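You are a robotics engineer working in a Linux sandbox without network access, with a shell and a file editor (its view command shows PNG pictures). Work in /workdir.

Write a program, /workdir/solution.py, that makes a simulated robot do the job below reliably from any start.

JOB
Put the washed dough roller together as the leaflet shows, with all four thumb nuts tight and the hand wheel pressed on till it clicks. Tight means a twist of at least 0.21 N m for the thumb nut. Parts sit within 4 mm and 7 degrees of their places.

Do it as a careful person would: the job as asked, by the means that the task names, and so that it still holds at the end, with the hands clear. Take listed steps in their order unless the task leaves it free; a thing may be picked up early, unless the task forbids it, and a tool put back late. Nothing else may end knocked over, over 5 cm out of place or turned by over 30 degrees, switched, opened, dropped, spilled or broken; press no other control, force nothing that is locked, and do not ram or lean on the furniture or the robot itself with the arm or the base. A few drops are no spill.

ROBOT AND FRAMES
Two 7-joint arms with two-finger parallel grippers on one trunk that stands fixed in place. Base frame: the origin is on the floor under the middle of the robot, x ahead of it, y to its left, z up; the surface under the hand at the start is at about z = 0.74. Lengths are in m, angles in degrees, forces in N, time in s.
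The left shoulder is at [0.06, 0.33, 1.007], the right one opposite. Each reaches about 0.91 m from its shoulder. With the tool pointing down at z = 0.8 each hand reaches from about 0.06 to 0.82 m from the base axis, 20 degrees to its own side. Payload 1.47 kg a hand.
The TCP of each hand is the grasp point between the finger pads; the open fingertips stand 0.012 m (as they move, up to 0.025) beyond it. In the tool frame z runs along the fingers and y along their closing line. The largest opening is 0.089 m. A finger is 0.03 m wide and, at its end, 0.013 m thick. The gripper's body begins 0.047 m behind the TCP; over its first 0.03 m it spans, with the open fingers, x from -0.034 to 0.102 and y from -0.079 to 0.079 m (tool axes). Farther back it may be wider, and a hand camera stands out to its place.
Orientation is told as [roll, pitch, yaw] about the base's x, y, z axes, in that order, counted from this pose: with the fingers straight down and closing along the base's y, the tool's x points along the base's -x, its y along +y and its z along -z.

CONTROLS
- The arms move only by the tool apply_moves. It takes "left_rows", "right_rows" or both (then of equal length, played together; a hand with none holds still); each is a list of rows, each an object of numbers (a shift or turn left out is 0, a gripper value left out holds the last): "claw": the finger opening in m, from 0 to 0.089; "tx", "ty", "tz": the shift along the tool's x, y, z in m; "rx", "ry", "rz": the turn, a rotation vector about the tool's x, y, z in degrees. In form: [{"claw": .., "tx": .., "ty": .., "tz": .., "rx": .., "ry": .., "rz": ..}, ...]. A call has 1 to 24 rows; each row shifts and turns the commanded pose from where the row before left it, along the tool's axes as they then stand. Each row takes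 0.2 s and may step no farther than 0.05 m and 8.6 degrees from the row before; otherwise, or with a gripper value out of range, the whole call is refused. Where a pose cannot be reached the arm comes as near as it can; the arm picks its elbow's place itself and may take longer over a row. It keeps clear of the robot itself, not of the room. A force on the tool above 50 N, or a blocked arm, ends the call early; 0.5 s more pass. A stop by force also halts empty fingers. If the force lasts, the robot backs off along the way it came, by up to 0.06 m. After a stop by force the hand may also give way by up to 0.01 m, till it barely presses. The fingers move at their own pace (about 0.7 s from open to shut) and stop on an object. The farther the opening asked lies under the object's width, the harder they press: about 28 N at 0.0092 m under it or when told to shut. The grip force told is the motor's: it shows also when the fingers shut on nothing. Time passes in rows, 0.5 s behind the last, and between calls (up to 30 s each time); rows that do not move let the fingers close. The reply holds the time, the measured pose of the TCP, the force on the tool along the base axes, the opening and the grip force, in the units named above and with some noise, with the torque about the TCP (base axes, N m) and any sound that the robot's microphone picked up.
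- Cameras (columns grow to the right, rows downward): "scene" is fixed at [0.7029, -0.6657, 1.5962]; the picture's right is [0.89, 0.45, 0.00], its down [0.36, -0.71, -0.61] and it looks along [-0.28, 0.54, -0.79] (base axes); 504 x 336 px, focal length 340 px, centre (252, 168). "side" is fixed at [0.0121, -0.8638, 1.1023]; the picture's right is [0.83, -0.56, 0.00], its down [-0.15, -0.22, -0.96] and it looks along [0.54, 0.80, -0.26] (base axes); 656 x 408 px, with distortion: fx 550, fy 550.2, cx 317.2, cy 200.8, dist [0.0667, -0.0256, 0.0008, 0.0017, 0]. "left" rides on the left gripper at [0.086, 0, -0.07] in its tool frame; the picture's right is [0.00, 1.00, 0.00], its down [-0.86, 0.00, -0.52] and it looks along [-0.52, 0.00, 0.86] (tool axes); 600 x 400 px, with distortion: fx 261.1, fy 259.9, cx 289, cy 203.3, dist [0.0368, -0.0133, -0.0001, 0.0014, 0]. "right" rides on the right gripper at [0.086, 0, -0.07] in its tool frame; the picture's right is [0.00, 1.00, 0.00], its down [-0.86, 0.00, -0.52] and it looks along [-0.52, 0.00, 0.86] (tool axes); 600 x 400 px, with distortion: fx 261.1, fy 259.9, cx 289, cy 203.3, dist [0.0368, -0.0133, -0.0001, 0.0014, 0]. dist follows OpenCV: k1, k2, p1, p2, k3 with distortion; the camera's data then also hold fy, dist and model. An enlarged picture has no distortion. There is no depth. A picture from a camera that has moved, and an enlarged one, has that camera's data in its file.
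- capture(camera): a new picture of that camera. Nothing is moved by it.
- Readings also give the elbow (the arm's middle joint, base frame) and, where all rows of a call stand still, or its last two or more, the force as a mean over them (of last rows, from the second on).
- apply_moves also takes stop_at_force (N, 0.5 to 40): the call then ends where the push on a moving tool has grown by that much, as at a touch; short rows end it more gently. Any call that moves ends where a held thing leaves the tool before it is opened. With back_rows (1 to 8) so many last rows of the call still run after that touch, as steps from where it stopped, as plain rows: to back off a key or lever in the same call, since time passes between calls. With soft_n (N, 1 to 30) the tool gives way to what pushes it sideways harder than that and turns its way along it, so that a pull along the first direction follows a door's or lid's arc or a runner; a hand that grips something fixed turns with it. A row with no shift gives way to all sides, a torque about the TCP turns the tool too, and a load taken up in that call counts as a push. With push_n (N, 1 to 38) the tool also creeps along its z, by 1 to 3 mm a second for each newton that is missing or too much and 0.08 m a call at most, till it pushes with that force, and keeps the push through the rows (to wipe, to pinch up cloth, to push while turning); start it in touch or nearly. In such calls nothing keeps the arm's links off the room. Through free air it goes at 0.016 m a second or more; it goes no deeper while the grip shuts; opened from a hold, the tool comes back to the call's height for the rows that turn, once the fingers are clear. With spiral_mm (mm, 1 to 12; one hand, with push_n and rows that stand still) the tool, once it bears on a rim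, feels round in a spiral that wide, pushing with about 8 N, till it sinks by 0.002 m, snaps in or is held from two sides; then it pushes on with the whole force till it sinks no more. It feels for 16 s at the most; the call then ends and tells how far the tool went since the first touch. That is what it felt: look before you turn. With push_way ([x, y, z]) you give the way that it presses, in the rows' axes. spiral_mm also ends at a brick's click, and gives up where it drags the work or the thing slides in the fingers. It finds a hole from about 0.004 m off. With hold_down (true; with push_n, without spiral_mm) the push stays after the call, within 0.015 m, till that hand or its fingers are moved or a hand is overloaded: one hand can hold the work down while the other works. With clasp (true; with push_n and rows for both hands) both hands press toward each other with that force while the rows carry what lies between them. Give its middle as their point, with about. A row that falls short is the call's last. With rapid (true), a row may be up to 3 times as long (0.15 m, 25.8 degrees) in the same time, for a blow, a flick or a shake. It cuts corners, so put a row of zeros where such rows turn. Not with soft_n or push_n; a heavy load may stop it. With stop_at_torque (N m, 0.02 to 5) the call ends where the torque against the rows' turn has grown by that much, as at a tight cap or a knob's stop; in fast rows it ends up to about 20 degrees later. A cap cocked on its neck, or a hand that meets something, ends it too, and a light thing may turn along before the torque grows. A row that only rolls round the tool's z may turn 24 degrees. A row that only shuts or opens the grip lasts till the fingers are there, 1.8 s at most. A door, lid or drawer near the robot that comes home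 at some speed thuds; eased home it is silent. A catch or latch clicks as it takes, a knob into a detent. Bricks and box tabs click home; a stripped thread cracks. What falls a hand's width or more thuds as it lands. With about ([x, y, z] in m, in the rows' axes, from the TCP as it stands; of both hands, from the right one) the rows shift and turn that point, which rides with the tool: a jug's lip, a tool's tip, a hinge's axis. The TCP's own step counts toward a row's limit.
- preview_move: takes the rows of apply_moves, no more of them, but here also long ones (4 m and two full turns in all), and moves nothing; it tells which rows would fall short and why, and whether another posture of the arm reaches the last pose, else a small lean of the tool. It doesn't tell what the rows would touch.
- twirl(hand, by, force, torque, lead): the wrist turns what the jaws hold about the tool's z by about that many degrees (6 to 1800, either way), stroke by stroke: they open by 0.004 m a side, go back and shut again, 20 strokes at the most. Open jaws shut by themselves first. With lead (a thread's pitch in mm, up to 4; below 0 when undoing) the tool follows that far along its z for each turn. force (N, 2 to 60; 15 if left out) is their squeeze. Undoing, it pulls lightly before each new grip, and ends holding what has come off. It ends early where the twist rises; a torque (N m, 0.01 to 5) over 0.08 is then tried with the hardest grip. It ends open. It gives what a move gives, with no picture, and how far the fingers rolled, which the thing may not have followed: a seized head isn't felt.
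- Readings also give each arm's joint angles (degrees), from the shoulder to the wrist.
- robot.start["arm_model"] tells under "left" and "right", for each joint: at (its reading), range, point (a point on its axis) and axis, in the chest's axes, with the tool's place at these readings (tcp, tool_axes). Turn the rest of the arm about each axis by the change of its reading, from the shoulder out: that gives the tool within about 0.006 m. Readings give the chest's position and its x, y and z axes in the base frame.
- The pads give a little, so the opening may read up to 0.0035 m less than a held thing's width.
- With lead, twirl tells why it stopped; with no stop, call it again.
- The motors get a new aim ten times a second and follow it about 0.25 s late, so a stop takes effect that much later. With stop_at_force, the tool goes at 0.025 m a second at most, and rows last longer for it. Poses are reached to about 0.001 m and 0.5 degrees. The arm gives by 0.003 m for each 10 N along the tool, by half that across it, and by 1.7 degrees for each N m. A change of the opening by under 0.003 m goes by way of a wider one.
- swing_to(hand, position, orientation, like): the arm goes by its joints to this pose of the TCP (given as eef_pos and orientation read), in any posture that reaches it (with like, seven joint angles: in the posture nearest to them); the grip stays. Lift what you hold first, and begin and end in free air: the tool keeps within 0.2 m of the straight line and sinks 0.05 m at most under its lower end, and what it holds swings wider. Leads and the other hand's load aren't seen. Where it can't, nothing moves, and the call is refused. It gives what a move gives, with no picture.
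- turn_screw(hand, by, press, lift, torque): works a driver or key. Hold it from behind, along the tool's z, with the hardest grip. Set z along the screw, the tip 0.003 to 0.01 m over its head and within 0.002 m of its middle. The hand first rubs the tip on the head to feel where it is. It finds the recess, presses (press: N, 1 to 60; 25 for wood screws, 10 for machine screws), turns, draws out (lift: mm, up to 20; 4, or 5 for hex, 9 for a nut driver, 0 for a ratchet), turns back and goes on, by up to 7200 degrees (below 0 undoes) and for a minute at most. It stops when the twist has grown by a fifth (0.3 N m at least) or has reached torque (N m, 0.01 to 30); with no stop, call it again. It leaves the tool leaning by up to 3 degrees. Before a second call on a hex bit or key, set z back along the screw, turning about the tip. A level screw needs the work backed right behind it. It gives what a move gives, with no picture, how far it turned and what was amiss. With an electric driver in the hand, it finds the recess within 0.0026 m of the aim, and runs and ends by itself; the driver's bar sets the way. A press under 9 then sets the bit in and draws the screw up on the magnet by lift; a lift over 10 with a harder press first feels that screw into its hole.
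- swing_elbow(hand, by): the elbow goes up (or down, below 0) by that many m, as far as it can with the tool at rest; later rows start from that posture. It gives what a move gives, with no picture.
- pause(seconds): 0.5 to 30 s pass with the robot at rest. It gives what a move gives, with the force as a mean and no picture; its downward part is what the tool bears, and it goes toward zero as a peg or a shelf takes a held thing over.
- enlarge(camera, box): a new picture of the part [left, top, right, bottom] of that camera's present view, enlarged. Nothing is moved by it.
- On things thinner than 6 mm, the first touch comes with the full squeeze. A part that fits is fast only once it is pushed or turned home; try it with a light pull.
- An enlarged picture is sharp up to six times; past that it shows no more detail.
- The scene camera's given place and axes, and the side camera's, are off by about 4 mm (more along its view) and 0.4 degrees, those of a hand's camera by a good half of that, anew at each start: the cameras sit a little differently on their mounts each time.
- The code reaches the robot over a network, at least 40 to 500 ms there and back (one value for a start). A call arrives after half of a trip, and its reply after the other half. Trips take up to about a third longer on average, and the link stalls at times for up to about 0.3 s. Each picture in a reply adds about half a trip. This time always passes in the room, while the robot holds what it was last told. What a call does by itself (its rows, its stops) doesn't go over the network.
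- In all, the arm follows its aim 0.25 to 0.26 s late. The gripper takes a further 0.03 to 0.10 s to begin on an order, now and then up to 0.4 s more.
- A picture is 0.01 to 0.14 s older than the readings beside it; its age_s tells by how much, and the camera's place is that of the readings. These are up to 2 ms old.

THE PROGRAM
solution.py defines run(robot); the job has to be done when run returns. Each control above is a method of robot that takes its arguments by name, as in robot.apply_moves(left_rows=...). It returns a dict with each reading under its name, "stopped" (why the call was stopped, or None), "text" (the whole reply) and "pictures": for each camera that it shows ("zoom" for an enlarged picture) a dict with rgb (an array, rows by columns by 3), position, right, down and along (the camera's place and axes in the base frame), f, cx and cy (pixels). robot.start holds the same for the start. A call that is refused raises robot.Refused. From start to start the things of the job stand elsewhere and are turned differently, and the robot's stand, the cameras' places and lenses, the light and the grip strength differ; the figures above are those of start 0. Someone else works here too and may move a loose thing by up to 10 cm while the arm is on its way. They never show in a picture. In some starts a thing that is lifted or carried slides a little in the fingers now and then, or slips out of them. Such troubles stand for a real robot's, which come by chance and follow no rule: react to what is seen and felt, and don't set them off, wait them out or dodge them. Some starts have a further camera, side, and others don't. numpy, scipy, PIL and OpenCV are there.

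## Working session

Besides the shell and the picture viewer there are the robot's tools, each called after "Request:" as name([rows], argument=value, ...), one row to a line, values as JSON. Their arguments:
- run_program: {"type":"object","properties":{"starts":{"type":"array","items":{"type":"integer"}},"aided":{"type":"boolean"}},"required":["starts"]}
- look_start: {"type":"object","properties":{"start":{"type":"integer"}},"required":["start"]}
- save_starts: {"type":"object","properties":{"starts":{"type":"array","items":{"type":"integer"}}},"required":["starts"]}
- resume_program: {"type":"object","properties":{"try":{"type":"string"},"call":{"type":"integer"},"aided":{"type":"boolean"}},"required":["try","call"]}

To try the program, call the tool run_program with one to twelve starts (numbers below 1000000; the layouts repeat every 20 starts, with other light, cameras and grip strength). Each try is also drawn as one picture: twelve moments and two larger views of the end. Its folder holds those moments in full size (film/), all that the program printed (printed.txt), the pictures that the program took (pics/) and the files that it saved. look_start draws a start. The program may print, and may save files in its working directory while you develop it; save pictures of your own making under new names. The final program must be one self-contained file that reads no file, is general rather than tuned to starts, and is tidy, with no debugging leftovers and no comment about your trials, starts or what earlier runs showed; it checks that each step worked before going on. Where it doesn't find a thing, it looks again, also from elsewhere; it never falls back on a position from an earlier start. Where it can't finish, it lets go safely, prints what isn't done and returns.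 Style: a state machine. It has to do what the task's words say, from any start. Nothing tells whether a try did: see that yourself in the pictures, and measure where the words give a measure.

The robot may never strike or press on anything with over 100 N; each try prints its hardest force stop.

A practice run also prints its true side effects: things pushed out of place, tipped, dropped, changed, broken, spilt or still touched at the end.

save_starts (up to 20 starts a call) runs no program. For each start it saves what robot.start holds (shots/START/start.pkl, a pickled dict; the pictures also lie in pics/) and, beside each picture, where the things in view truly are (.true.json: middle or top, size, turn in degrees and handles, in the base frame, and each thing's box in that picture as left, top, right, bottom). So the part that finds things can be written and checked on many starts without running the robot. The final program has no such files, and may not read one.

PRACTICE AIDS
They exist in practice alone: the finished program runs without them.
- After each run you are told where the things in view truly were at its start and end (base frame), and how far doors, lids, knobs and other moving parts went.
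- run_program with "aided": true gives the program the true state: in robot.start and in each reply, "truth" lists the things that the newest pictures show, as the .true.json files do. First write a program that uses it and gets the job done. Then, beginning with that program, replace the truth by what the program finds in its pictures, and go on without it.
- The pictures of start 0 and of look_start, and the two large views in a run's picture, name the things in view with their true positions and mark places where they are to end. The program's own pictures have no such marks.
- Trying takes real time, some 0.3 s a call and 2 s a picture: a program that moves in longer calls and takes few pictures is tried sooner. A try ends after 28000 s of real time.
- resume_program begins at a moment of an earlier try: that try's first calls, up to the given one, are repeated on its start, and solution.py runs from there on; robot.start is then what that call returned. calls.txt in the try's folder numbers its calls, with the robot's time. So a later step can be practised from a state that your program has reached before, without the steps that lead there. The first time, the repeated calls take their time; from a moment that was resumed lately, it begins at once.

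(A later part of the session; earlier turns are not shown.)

View /workdir/runs/037_start289/film.png

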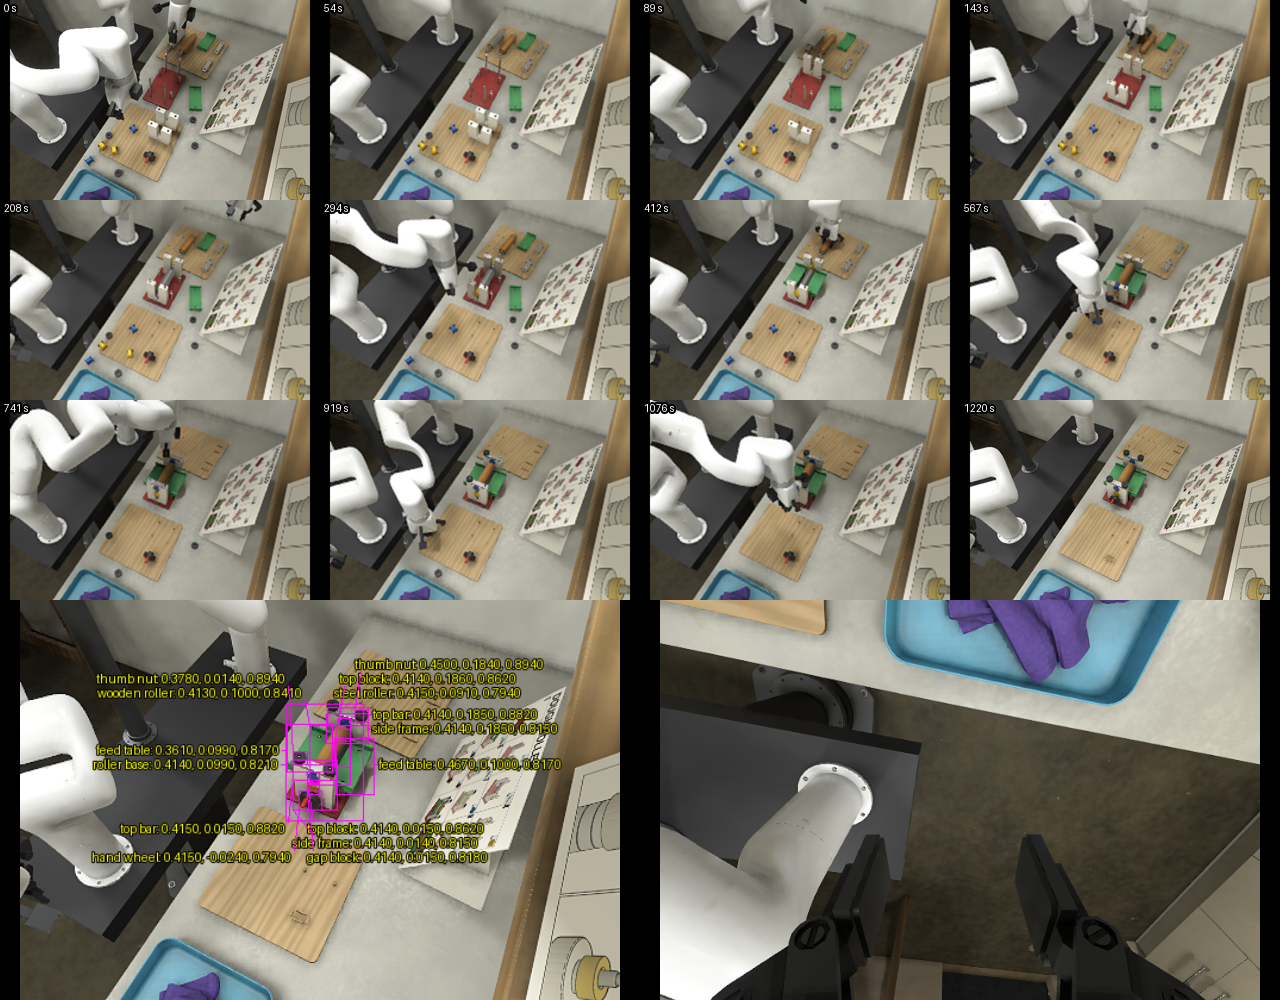

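```bash
cd /workdir; cat src/00_head.py src/10_shapes.py; sed -n 1,40p src/11_parts.py; sed -n 200,290p src/11_parts.py
```

```text
"""Assembles the dough roller with two arms, guided by the hand cameras and by touch."""
import collections
import contextlib
import enum
import functools
import itertools
from dataclasses import dataclass

import cv2
import numpy as np
from scipy import ndimage
from scipy.spatial import ConvexHull
from scipy.spatial.transform import Rotation

X, Y, Z = np.eye(3)
SIGNS = (-1, 1)


# ------------------------------------------------------------------ poses (4 x 4 matrices)

def pose(place=(0, 0, 0), axes=None):
    result = np.eye(4)
    result[:3, 3] = place
    if axes is not None:
        result[:3, :3] = axes
    return result


def shift(x=0.0, y=0.0, z=0.0):
    return pose((x, y, z))


def rotation(vector):
    return cv2.Rodrigues(np.asarray(vector, float))[0]


def turn(axis, degrees):
    return pose(axes=rotation(axis * np.radians(degrees)))


def rotation_vector(axes):
    return Rotation.from_matrix(axes).as_rotvec()


def inverse(at):
    return pose(-at[:3, :3].T @ at[:3, 3], at[:3, :3].T)


def carry(at, points):
    return np.asarray(points) @ at[:3, :3].T + at[:3, 3]


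def moved(at, by):
    return pose(by) @ at


def at_height(at, height):
    return moved(at, (height - at[2, 3]) * Z)


def nudge(at, twist):
    """The pose shifted by twist[:3] and turned about its own origin by twist[3:], in base axes."""
    return pose(at[:3, 3] + twist[:3], rotation(twist[3:]) @ at[:3, :3])


def twist_between(start, end):
    return np.r_[end[:3, 3] - start[:3, 3], rotation_vector(end[:3, :3] @ start[:3, :3].T)]


def apart(first, second):
    """Distance in m and angle in degrees between two poses."""
    twist = twist_between(first, second)
    return np.linalg.norm(twist[:3]), np.degrees(np.linalg.norm(twist[3:]))


def heading(at):
    return np.degrees(np.arctan2(at[1, 0], at[0, 0]))


def unit(vector):
    return vector / np.maximum(np.linalg.norm(vector, axis=-1, keepdims=True), 1e-12)


def turns(axis, step):
    return [turn(axis, degrees) for degrees in range(0, 360, step)]


def products(first, second):
    return [one @ other for one in first for other in second]


def wrapped(degrees):
    return (degrees + 180) % 360 - 180


POINTING_DOWN = turn(Y, 180)


def tool_pose(place, orientation):
    axes = Rotation.from_euler("xyz", orientation, degrees=True).as_matrix()
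    return pose(place, axes) @ POINTING_DOWN


def orientation_of(tool):
    return Rotation.from_matrix((tool @ POINTING_DOWN)[:3, :3]).as_euler("xyz", degrees=True).tolist()


def upright_tool(place, yaw, lean=(0, 0, 0)):
    return pose(place, rotation(lean)) @ turn(Z, yaw) @ POINTING_DOWN


def lean_and_yaw(tool):
    """Splits a tool's orientation into a lean from the vertical (a rotation vector) and a yaw in degrees."""
    axis = np.array([tool[1, 2], -tool[0, 2], 0.0])
    lean = unit(axis) * np.arctan2(np.linalg.norm(axis), -tool[2, 2])
    return lean, heading(rotation(-lean) @ -tool[:3, :3])


# ------------------------------------------------------------------ shapes

HOLE, RED, GREEN, YELLOW, BLUE, ORANGE, WOOD, PLAIN, BLACK = range(9)


class Solid:
    """A convex body: its corners, its planes (n . p + d <= 0 inside) and its edges."""

    def __init__(self, corners, colour=PLAIN):
        corners = np.array(corners, float)
        hull = ConvexHull(corners)
        self.colour = colour
        self.corners = corners[hull.vertices]
        _, first, face = np.unique(np.round(hull.equations, 5) + 0.0, axis=0,
                                   return_index=True, return_inverse=True)
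        self.planes = hull.equations[first]
        self.edges = []
        for i, neighbours in enumerate(hull.neighbors):
            for k, j in enumerate(neighbours):
                if i < j and face[i] != face[j]:
                    start, end = corners[np.delete(hull.simplices[i], k)]
                    self.edges.append((start, end, self.planes[face[i], :3], self.planes[face[j], :3]))
        self.middle, self.half = (corners.min(0) + corners.max(0)) / 2, np.ptp(corners, axis=0) / 2
        self.radius = np.linalg.norm(corners - self.middle, axis=1).max()

    def gap(self, points):
        """A lower bound on each point's distance from the body; below zero inside it."""
        return (points @ self.planes[:, :3].T + self.planes[:, 3]).max(-1)

    def skin(self, spacing):
        """Points spread over the surface."""
        axes = [middle + np.linspace(-half, half, 2 + int(2 * half / spacing))
                for middle, half in zip(self.middle, self.half)]
        grid = np.stack(np.meshgrid(*axes), -1).reshape(-1, 3)
        grid = grid[np.abs(self.gap(grid)) < spacing / 2]
        for _ in range(2):
            gaps = grid @ self.planes[:, :3].T + self.planes[:, 3]
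            grid = grid - gaps.max(1)[:, None] * self.planes[gaps.argmax(1), :3]
        return np.vstack([grid, self.corners])

    def entry(self, eye, targets):
        """How far along each line from the eye to its target the body begins (inf if it is missed)."""
        ways, to_middle = targets - eye, self.middle - eye
        result = np.full(len(ways), np.inf)
        near = (ways @ to_middle) ** 2 > (to_middle @ to_middle - self.radius ** 2) * (ways * ways).sum(1)
        if near.any():
            rate = ways[near] @ self.planes[:, :3].T
            rate[np.abs(rate) < 1e-12] = 1e-12
            crossing = -(self.planes[:, :3] @ eye + self.planes[:, 3]) / rate
            enter = np.where(rate < 0, crossing, -np.inf).max(1)
            leave = np.where(rate > 0, crossing, np.inf).min(1)
            result[near] = np.where((enter < leave) & (enter > 0), enter, np.inf)
        return result


def span(half):
    return -half, half


def box(xs, ys, zs, colour=PLAIN):
    return Solid(list(itertools.product(xs, ys, zs)), colour)


def prism(outline, top, margin=0.0):
    return Solid(np.vstack([circle(Z, (x, y, z), margin, 8) for x, y in outline for z in (TABLE, top)]))


def circle(axis, middle, radius, sides):
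    angles = (np.arange(sides) + 0.5) * 2 * np.pi / sides
    first, second = np.roll(axis, 1), np.roll(axis, 2)
    return middle + radius * (np.outer(np.cos(angles), first) + np.outer(np.sin(angles), second))


def lathed(axis, profile, colour=PLAIN, through=(0, 0, 0)):
    """A convex body of revolution; the profile lists (place along the axis, radius)."""
    sides = 40 if max(radius for _, radius in profile) > 0.012 else 20
    return Solid(np.vstack([circle(axis, through + axis * along, radius, sides)
                            for along, radius in profile]), colour)


class Shape:
    """A thing made of solids, with points along its edges and round the mouths of its holes."""

    def __init__(self, solids, holes=(), spacing=0.002):
        self.solids = solids
        self.corners = np.vstack([solid.corners for solid in solids])
        self.middle, self.half = (self.corners.min(0) + self.corners.max(0)) / 2, np.ptp(self.corners, axis=0) / 2
        self.holes, self.spacing = holes, spacing

    def edges(self):
        """For each point on an edge: its place, the edge's direction, the two faces' normals, and its colour."""
        rows, colours = [], []
        for solid in self.solids:
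            own = []
            for start, end, first, second in solid.edges:
                count = max(1, round(np.linalg.norm(end - start) / self.spacing))
                for share in (np.arange(count) + 0.5) / count:
                    own.append((start + share * (end - start), unit(end - start), first, second))
            own = np.array(own)
            free = np.ones(len(own), bool)
            for other, (out, back) in itertools.product(self.solids, ((2, 3), (3, 2))):
                if other is not solid:
                    free &= other.gap(own[:, 0] + 2e-4 * own[:, out] - 1e-4 * own[:, back]) > 0
            rows.extend(own[free])
            colours += [solid.colour] * free.sum()
        for axis, middle, radius in self.holes:
            for point in circle(np.abs(axis), np.array(middle), radius, 16):
                inward = unit(middle - point)
                rows.append((point, np.cross(axis, inward), axis, inward))
                colours.append(HOLE)
        return (*np.array(rows).transpose(1, 0, 2), np.array(colours))

    @property
    def points(self):
        return self.edges[0]

    def skin(self):
        return np.vstack([self.points, *(solid.skin(0.008) for solid in self.solids)])

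    def outline(self, eye):
        """The points, directions and colours of the contours and of the sharp edges that face the eye."""
        points, tangents, first, second, colours = self.edges
        toward, sharp = unit(eye - points), (first * second).sum(1) < 0.6
        first, second = (toward * first).sum(1), (toward * second).sum(1)
        shown = (first * second < 0) | (sharp & (first > 0) & (second > 0))
        shown &= (colours != HOLE) | (first > 0.2)
        return points[shown], tangents[shown], colours[shown]

    def entry(self, eye, targets):
        return np.min([solid.entry(eye, targets) for solid in self.solids], 0)


# ------------------------------------------------------------------ the hand

CAMERA_MOUNT = shift(0.0858, 0, -0.07) @ turn(Y, -31.1) @ turn(Z, 90)
WIDEST = 0.089


def fingertip(opening):
    """How far the fingertips stand beyond the TCP: they swing on an arc."""
    return np.sqrt(0.055 ** 2 - (opening / 2 - 0.009) ** 2) - 0.030


@functools.lru_cache(maxsize=None)
def hand_shape(opening_mm):
    """The hand in the tool frame: two fingers, their two links, the housing, then the rest up to the wrist."""
    pad, tip = opening_mm / 2000, fingertip(opening_mm / 1000)
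    solids = [box(span(0.015), (j * pad, j * (pad + 0.013)), (tip - 0.042, tip)) for j in SIGNS]
    link = [(pad, tip - 0.042), (pad + 0.016, tip - 0.042), (pad + 0.032, tip - 0.060),
            (pad + 0.026, tip - 0.070), (0.3 * pad + 0.012, -0.050)]
    solids += [Solid([(x, j * y, z) for x in span(0.014) for y, z in link]) for j in SIGNS]
    housing = [(i * x, j * 0.052, z) for i in SIGNS for j in SIGNS for x, z in ((0.026, -0.047), (0.039, -0.155))]
    camera = carry(CAMERA_MOUNT, list(itertools.product(span(0.014), span(0.014), (-0.026, 0.002))))
    strut = [(x, y, z + dz) for x, z in ((0.035, -0.125), (0.085, -0.092)) for y in span(0.006) for dz in span(0.006)]
    solids += [Solid(housing), box(span(0.008), span(0.087), (-0.095, -0.045)),
               box((-0.058, -0.030), span(0.018), (-0.123, -0.083)), Solid(camera), Solid(strut),
               lathed(Z, [(-0.155, 0.048), (-0.19, 0.048), (-0.21, 0.075), (-0.31, 0.075)])]
    return Shape(solids)


def hand_at(opening):
    return hand_shape(round(1000 * opening))


@functools.lru_cache(maxsize=64)
def hand_skin(*hands):
    """Points on the fingers, and points on the rest, of a hand that goes through these openings."""
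    fingers = [solid.skin(0.004) for hand in hands for solid in hand.solids[:2]]
    rest = [solid.skin(0.007) for hand in hands for solid in hand.solids[2:4]]
    rest += [solid.skin(0.007) for solid in hands[0].solids[4:-1]] + [hands[0].solids[-1].skin(0.016)]
            for turned in batch:
                if (taken @ turned.ravel()).max() < 2 + 2 * np.cos(np.radians(degrees)):
                    own.append(turned)
                    taken = np.vstack([taken, *((turned @ same).ravel() for same in alike)])
        return kept

    def orientations(self):
        """Two batches of orientations to start a fit from: those of rest, then all others."""
        anyhow = [pose(axes=axes) for axes in Rotation.random(2500, random_state=0).as_matrix()]
        return self.unlike([products(turns(Z, 30), self.rests), anyhow], 26)

    def leanings(self):
        """The orientations in which the part can lean on something, with one of its axes about level."""
        tilted = products(turns(Y, 10), [UPRIGHT, ON_SIDE]) + turns(X, 10)
        return self.unlike([products(turns(Z, 9), tilted)], 7)[0]


SLIGHT, STEEP = (0, -10, 10, -20, 20), (0, -10, 10, -20, 20, -30, 30, -45, 45, -60, 60)
ASLANT = (-30, 30, -45, 45, -60, 60)
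UPRIGHT, ON_SIDE, ON_END, OVERTURNED = np.eye(4), turn(X, 90), turn(Y, -90), turn(X, 180)
HALF_TURNS = turns(Z, 180)
FLIPS = products(HALF_TURNS, turns(X, 180))
ROLLER_GRIPS = [grip for x in (0, -0.012, 0.012, -0.024, 0.024)
                for grip in pinch((x, 0, 0), Y, 0.040, (0.014, 0.009), SLIGHT, cost=abs(x) * 50)]


def block_kind(name, height, colour):
    """A bearing block; the costlier grips serve to take it up where it lies on its side or end."""
    grips = pinch(0 * Z, X, 0.028, (0.004, 0.001, -0.002), STEEP) + pinch(0 * Z, Y, 0.028, (0.003, 0.0), STEEP, 1.0)
    for across, width, down in ((X, 0.028, Y), (Y, 0.028, X), (Z, height, X), (Z, height, Y)):
        grips += pinch(0 * Z, across, width, (0.003,), (0, 15), 1.5, down)
    return Kind(name, block_shape(height, colour), FLIPS, [UPRIGHT, ON_SIDE, ON_END], grips, 0.014)


BASE = Kind("base", base_shape(), HALF_TURNS, [UPRIGHT], [])
FRAME = Kind("side frame", frame_shape(), HALF_TURNS, [UPRIGHT, ON_END, ON_SIDE],
             pinch((0, 0.025, 0.095), X, 0.020, (0.010, 0.002), STEEP)
             + pinch((0, 0.0285, 0.085), Y, 0.039, (0.001, -0.003), ASLANT, ROUGH))
STEEL_ROLLER = Kind("steel roller", roller_shape(PLAIN, True), turns(X, 15), [UPRIGHT], ROLLER_GRIPS)
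WOODEN_ROLLER = Kind("wooden roller", roller_shape(ORANGE, False), products(HALF_TURNS, turns(X, 15)), [UPRIGHT],
                     ROLLER_GRIPS)
GAP_BLOCK = block_kind("gap block", 0.032, YELLOW)
TOP_BLOCK = block_kind("top block", 0.026, BLUE)
FEED_TABLE = Kind("feed table", feed_table_shape(), HALF_TURNS, [UPRIGHT, ON_SIDE, OVERTURNED, ON_END],
                  [grip for y in (-0.014, 0.014, -0.019, 0.019)
                   for grip in pinch((0.063, y, 0.018), X, 0.006, (0.005, 0.002), STEEP, cost=abs(y) * 50)]
                  + pinch((0, 0, 0.0045), Y, 0.058, (0.002,), SLIGHT, cost=1.5)
                  + pinch((0.051, 0, 0.0128), Y, 0.058, (0.0,), (45, 135), ROUGH))
BAR = Kind("top bar", bar_shape(), FLIPS, [UPRIGHT, ON_END, ON_SIDE],
           pinch((0, 0, 0), X, 0.020, (0.003, 0.001), STEEP)
           + pinch((0, 0.025, 0.005), X, 0.020, (-0.004,), (-45,), ROUGH)
           + pinch((0.003, 0.025, 0), Z, 0.010, (0.0,), (45,), ROUGH, -X))
NUT = Kind("thumb nut", nut_shape(), turns(Z, 15), [UPRIGHT, OVERTURNED, ON_SIDE],
           pinch((0, 0, 0.010), Y, 0.030, (0.0065, 0.0045), (0,))
           + pinch((0, 0, 0.010), Y, 0.030, (0.0035, 0.0005), (10, 20, 30, 45), cost=1.0)
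           + pinch((-0.0021, 0, 0.0126), Y, 0.030, (0,), (45,), ROUGH)
           + pinch((-0.0045, 0, 0.0155), Y, 0.030, (0,), (60,), ROUGH)
           + pinch((-0.0054, 0, 0.0002), Y, 0.030, (0,), (120,), ROUGH)
           + pinch((0, 0, 0.0075), Z, 0.015, (0.005,), (0,), ROUGH, X), 0.015)
WHEEL = Kind("hand wheel", wheel_shape(), turns(X, 15), [UPRIGHT, ON_END],
             pinch((0.009, 0, 0), Y, 0.052, (0.011, 0.008), STEEP)
             + pinch((0.003, 0, 0), Y, 0.052, (0.007,), STEEP), 0.022)


@dataclass(eq=False)
class Step:
    """A part's seat on the base, and the way out of it.

    Coming in along that way, the part first meets something at `entry` and slides on easily up to `short`.
    """
    kind: Kind
    seat: np.ndarray
    entry: float
    short: float = 0.0
    out: tuple = (0, 0, 1)


THREAD_LENGTH, THREAD_PITCH = 0.0075, 0.00125
LEAFLET = [
    *(Step(FRAME, shift(i * FRAME_X, 0, 0.014), 0.148) for i in SIGNS),
    Step(STEEL_ROLLER, shift(0, 0, 0.054), 0.091),
    *(Step(GAP_BLOCK, shift(i * FRAME_X, 0, 0.078), 0.075) for i in SIGNS),
    *(Step(FEED_TABLE, shift(0, j * PEG_Y, PEG_SHOULDER + 0.0005), 0.0095) for j in SIGNS),
    Step(WOODEN_ROLLER, shift(0, 0, 0.1015), 0.043),
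    *(Step(TOP_BLOCK, shift(i * FRAME_X, 0, 0.1226), 0.0275) for i in SIGNS),
    *(Step(BAR, shift(i * FRAME_X, 0, 0.142), 0.025) for i in SIGNS),
    *(Step(NUT, shift(i * FRAME_X, j * ROD_Y, 0.147), 0.015, THREAD_LENGTH) for i in SIGNS for j in SIGNS),
    Step(WHEEL, shift(0.118, 0, 0.054), 0.0185, 0.005, (1, 0, 0)),
]
```

```bash
cd /workdir; cat src/30_camera.py src/45_plan.py
```

```text
# ------------------------------------------------------------------ cameras

# For each colour: the angle of (log red / green, log blue / green), its tolerance,
# and the strengths at which the colour sets in and is full.
HUES = {RED: (1, 20, 0.16, 0.32), GREEN: (-147, 22, 0.2, 0.36), YELLOW: (-80, 11, 0.34, 0.50),
        BLUE: (126, 18, 0.2, 0.34), ORANGE: (-53, 12, 0.28, 0.40), WOOD: (-58, 18, 0.11, 0.19)}
SLOPE_UNIT = 1 / 8192


def ramp(values, low, high):
    return np.clip((values - low) / (high - low), 0, 1)


def chroma_of(shade):
    return shade[..., [0, 2]] - shade[..., 1:2]


class Camera:
    """A hand camera, with its colour cast and the mount that calibration finds for it."""

    def __init__(self, arm):
        self.arm, self.mount, self.offsets = arm, CAMERA_MOUNT, []
        picture = arm.robot.start["pictures"][arm.side]
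        shade = cv2.blur(np.log(picture["rgb"].astype(np.float32) + 10), (5, 5))[::4, ::4]
        chromas = chroma_of(shade[shade.min(2) > np.log(70)])
        self.cast = np.zeros(2, np.float32)
        for radius in (0.3, 0.25, 0.2, 0.15, 0.12, 0.1):
            near = np.linalg.norm(chromas - self.cast, axis=1) < radius
            self.cast = np.median(chromas[near], axis=0) if near.any() else self.cast
        self.first = View(self, picture)

    def take(self, around=None):
        """A new view; enlarged if there are points (base frame) that it should be filled with."""
        robot, side = self.arm.robot, self.arm.side
        if around is not None:
            pixels = self.first.pixels(carry(inverse(self.arm.now @ self.mount), around))
            limit = self.first.size
            half = np.clip(np.ptp(pixels, axis=0) / limit, 0.25, 1).max() * limit / 2
            middle = np.clip((pixels.min(0) + pixels.max(0)) / 2, half, limit - half)
            if half[0] < 0.4 * limit[0]:
                frame = [int(value) for value in np.r_[middle - half, middle + half]]
                return View(self, robot.enlarge(camera=side, box=frame)["pictures"]["zoom"])
        return View(self, robot.capture(camera=side)["pictures"][side])


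class View:
    """One picture without distortion, and where it was taken from."""

    def __init__(self, camera, picture):
        self.camera = camera
        self.focal = np.array([picture["f"], picture.get("fy") or picture["f"]])
        self.centre = np.array([picture["cx"], picture["cy"]]) + (-0.25, -0.5)
        self.rgb = picture["rgb"]
        self.size = np.array(self.rgb.shape[1::-1])
        self.matrix = np.vstack([np.c_[np.diag(self.focal), self.centre], Z])
        if picture.get("dist") is not None:
            sources, _ = cv2.initUndistortRectifyMap(self.matrix, np.array(picture["dist"], float), None, self.matrix,
                                                     self.size.tolist(), cv2.CV_32FC2)
            self.rgb = cv2.remap(self.rgb, sources, None, cv2.INTER_CUBIC, borderMode=cv2.BORDER_REPLICATE)
        left, _, right = np.linalg.svd(np.array([picture["right"], picture["down"], picture["along"]]).T)
        given = pose(picture["position"], left @ right) @ inverse(CAMERA_MOUNT)
        camera.offsets.append(twist_between(given, camera.arm.now))
        self.tool = nudge(given, np.median(camera.offsets, axis=0))
        self.hand = hand_at(camera.arm.width), self.tool
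        self.likenesses = {}

    @property
    def eye(self):
        return self.tool @ self.camera.mount

    def pixels(self, seen):
        return seen[..., :2] / np.maximum(seen[..., 2:], 0.005) * self.focal + self.centre

    def project(self, points):
        return self.pixels(carry(inverse(self.eye), points))

    def rays(self, pixels):
        ahead = (np.reshape(pixels, (-1, 2)) - self.centre) / self.focal
        return unit(np.c_[ahead, np.ones(len(ahead))] @ self.eye[:3, :3].T)

    def inside(self, pixels, border=0):
        return ((pixels >= border) & (pixels <= self.size - 1 - border)).all(-1)

    def covered(self, solids, at, margin):
        """The pixels that the posed solids take up."""
        mask, into = np.zeros(self.size[::-1], np.uint8), inverse(self.eye) @ at
        for solid in solids:
            seen = carry(into, solid.corners)
            if seen[:, 2].max() > 0.02:
                cv2.fillConvexPoly(mask, cv2.convexHull(self.pixels(seen).astype(np.int32)), 1)
        return cv2.dilate(mask, np.ones((2 * margin + 1,) * 2, np.uint8)) > 0

    def free(self):
        """Where the picture is not taken up by the hand."""
        return ~self.covered(self.hand[0].solids[:5], self.tool, 3)

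    def shade(self):
        return cv2.GaussianBlur(np.log(self.rgb.astype(np.float32) + 20), (0, 0), 0.6)

    def slopes(self):
        shade = self.shade()
        return [cv2.Scharr(shade, -1, dx, 1 - dx, scale=1 / 32 / SLOPE_UNIT).astype(np.int16) for dx in (1, 0)]

    def likeness(self, colour):
        """How much each pixel looks like the colour, from 0 to 255."""
        if colour not in self.likenesses:
            smooth = cv2.GaussianBlur(self.rgb.astype(np.float32), (0, 0), 0.7)
            red, green, blue = cv2.split(np.log(smooth + 10))
            strength, angle = cv2.cartToPolar(red - green - self.camera.cast[0], blue - green - self.camera.cast[1],
                                              angleInDegrees=True)
            light = functools.reduce(np.maximum, cv2.split(smooth))
            light /= np.percentile(light[::4, ::4][self.free[::4, ::4]], 75)
            if colour in HUES:
                hue, tolerance, faint, full = HUES[colour]
                result = ramp(np.abs(wrapped(angle - hue)), 1.5 * tolerance, 0.7 * tolerance)
                result *= ramp(strength, faint, full) * (ramp(light, 0.4, 0.6) if colour == WOOD else 1)
            elif colour == BLACK:
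                result = ramp(light, 0.85, 0.40) * ramp(strength, 0.36, 0.22)
            else:
                result = ramp(light, 0.25, 0.45) * ramp(strength, 0.20, 0.11)
            self.likenesses[colour] = (255 * result).astype(np.uint8)
        return self.likenesses[colour]


def looking_at(point, yaw, distance, tilt=0.0, ahead=15.0, aside=0.0):
    """The tool pose whose camera has the point so many degrees ahead of and aside from its axis.

    At tilt 0 the tool is upright; a positive tilt makes the camera look more level.
    """
    eye = upright_tool(0 * Z, yaw) @ turn(Y, -tilt) @ CAMERA_MOUNT
    way = (eye @ turn(X, ahead) @ turn(Y, aside))[:3, 2]
    return pose(point - distance * way, eye[:3, :3]) @ inverse(CAMERA_MOUNT)


# ------------------------------------------------------------------ planning

PICK_ROOM, RELEASE_ROOM = (0.018, 0.011, 0.006), (0.009, 0.005)


@dataclass(eq=False)
class Spot:
    """A pose that a part is taken from or brought to, and where, from there, it waits on the way."""
    at: np.ndarray
    waiting: np.ndarray
    step: Step = None


@dataclass
class Stance:
    """How a hand stands at a spot, and how far its fingers open there."""
    cost: float = np.inf
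    tool: np.ndarray = None
    opening: float = 0.0


@dataclass
class Plan:
    cost: float = np.inf
    arm: Arm = None
    grip: Grip = None
    pick: Stance = None
    goal: Spot = None


def on_table(at):
    return Spot(at, 0.055 * Z)


def seat_of(step, base):
    """The step's spot; the part waits before its entry, and higher than the rods."""
    waiting = (step.entry + 0.008) * np.array(step.out, float)
    waiting[2] = ROD_TOP + 0.022 - carry(step.seat, step.kind.shape.corners)[:, 2].min()
    return Spot(base.at @ step.seat, base.at[:3, :3] @ waiting, step)


def way_off(tool):
    """The steepest way up that does not take a finger against what lies between them."""
    return unit(Z - tool[2, 1] * tool[:3, 1])


class Planner:
    """Chooses arm, grip and stances for one part.

    A part that is `held` already is allowed less room; a hand that is `staying` keeps to its present orientation.
    """

    def __init__(self, arms, scene, part, held=False, staying=False):
        self.arms, self.scene, self.kind, self.held, self.staying = arms, scene, part.kind, held, staying
        self.relief, self.stances = scene.relief(part), {}

    def stance(self, arm, spot, grip, rooms):
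        key = arm, spot, grip, rooms
        if key not in self.stances:
            options, best = [], Stance()
            for same in self.kind.symmetries:
                tool = spot.at @ same @ grip.at
                change = apart(tool, arm.now)[1] if self.staying else 0
                if tool[2, 2] < -0.47 and abs(tool[2, 1]) < 0.74 and change < 20:
                    cost = np.degrees(np.arccos(min(-tool[2, 2], 1))) / 40 + 3 * abs(tool[2, 1]) + change / 5
                    cost += 4 * sum(apart(tool, bump)[0] < 0.03 and abs(tool[:3, 1] @ bump[:3, 1]) > 0.85
                                    for bump in self.scene.bumps)
                    options.append((cost + max(arm.strain(tool), arm.strain(moved(tool, spot.waiting))), tool))
            for (cost, tool), (rank, room) in itertools.product(sorted(options, key=lambda o: o[0]), enumerate(rooms)):
                cost, opening = cost + 0.4 * rank, grip.width + room
                slant = round(np.degrees(np.arctan2(-tool[2, 0], -tool[2, 2])), -1)
                if cost < best.cost and grip.fouls(self.kind.shape, opening, slant):
                    cost += 3 if self.held else np.inf
                if cost < best.cost:
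                    cost += self.relief.tightness(moved(tool, 0.003 * self.held * Z), grip.width, opening)
                    if abs(tool[2, 1]) > 0.3 and cost < best.cost:
                        cost += 2 + self.relief.tightness(moved(tool, 0.04 * way_off(tool)), grip.width, opening)
                    best = Stance(cost, tool, opening) if cost < best.cost else best
            self.stances[key] = best
        return self.stances[key]

    def direct(self, origin, goals, grips=None):
        """The best way to bring the part to a goal in one grip; `goals` gives the cost that follows each."""
        best, least = Plan(), min(goals.values(), default=np.inf)
        for grip, arm in itertools.product(sorted(grips or self.kind.grips, key=lambda grip: grip.cost), self.arms):
            if grip.cost + least >= best.cost:
                break
            pick = self.stance(arm, origin, grip, PICK_ROOM)
            for goal, onward in goals.items():
                cost = grip.cost + pick.cost + onward
                if cost < best.cost and not (goal.step and grip.cost >= ROUGH):
                    cost += self.stance(arm, goal, grip, RELEASE_ROOM).cost
                    best = Plan(cost, arm, grip, pick, goal) if cost < best.cost else best
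        return best

    def lay_bys(self):
        """Spots on open ground where the part can be set down; a roller would roll off them."""
        shape, spots = self.kind.shape, []
        for place in () if self.kind.rolls else self.scene.clearings(self.arms, np.linalg.norm(shape.half)):
            for turned in products(turns(Z, 45), self.kind.rests):
                at = self.relief.rested(shape, moved(turned, np.r_[place, TABLE] - carry(turned, shape.middle)))
                points = carry(at, shape.points)
                level = abs(points[:, 2].min() - TABLE - self.relief.lift(np.r_[place, TABLE][None])) < 0.001
                new = all(max(apart(at @ same, spot.at)) > 0.05
                          for spot in spots[-24:] for same in self.kind.symmetries)
                if level and new and self.relief.lift(points, 0.009) < 0.001 and points[:, 0].min() > self.scene.front:
                    spots.append(on_table(at))
        return spots

    def plan(self, origin, goals, relays=True):
        """Straight to a goal if that goes well enough; else by way of lay-bys, to change the grip or the hand."""
        goals, spots = dict.fromkeys(goals, 0.0), []
        best = self.direct(origin, goals)
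        for bearable in (9, 24, 45) if relays else ():
            if best.cost > bearable:
                spots = spots or self.lay_bys()
                goals = {**goals, **{spot: 3 + self.direct(spot, goals).cost for spot in spots}}
                best = self.direct(origin, goals)
        return best if best.arm else self.direct(origin, goals, self.kind.spare_grips)


def has_room(arm, tool, relief):
    """Whether the arm can hold its hand there, well clear of everything."""
    return arm.strain(tool) < np.inf and relief.lift(carry(tool, hand_skin(hand_at(WIDEST))[1][::4]), 0.02) < -0.02


def vantages(arm, thing, scene, count, avoid=()):
    """Tool poses from which the hand camera has a good look at the thing, each from another side."""
    relief, blockers = scene.relief(), scene.bodies(thing)
    probes = carry(thing.at, thing.kind.shape.points[::len(thing.kind.shape.points) // 30])
    options = []
    for off, ahead, aside in itertools.product(range(-120, 121, 40), (25, 6), (-26, -13, 0, 13, 26)):
        tool = looking_at(thing.middle, arm.bearing(thing.at) + 180 + off, 0.29, 0, ahead, aside)
        if has_room(arm, tool, relief):
            eye = carry(tool, CAMERA_MOUNT[:3, 3])
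            way = unit(thing.middle - eye)
            hidden = 1 - in_sight(eye, probes, blockers).mean()
            options.append((4 * hidden + 3 * (1 + way[2]) + 0.3 * arm.strain(tool), tool, way))
    chosen, ways, last = [], [unit(thing.middle - view.eye[:3, 3]) for view in avoid], arm.now
    for _ in range(count if options else 0):
        def cost(option):
            angle = min([np.degrees(np.arccos(min(option[2] @ other, 1))) for other in ways] + [32])
            trip = apart(option[1], last)[0] + abs(arm.roll_for(option[1]) - arm.roll_for(last)) / 250
            return option[0] + trip - angle / 12
        _, last, way = min(options, key=cost)
        chosen.append(last)
        ways.append(way)
    return chosen
```

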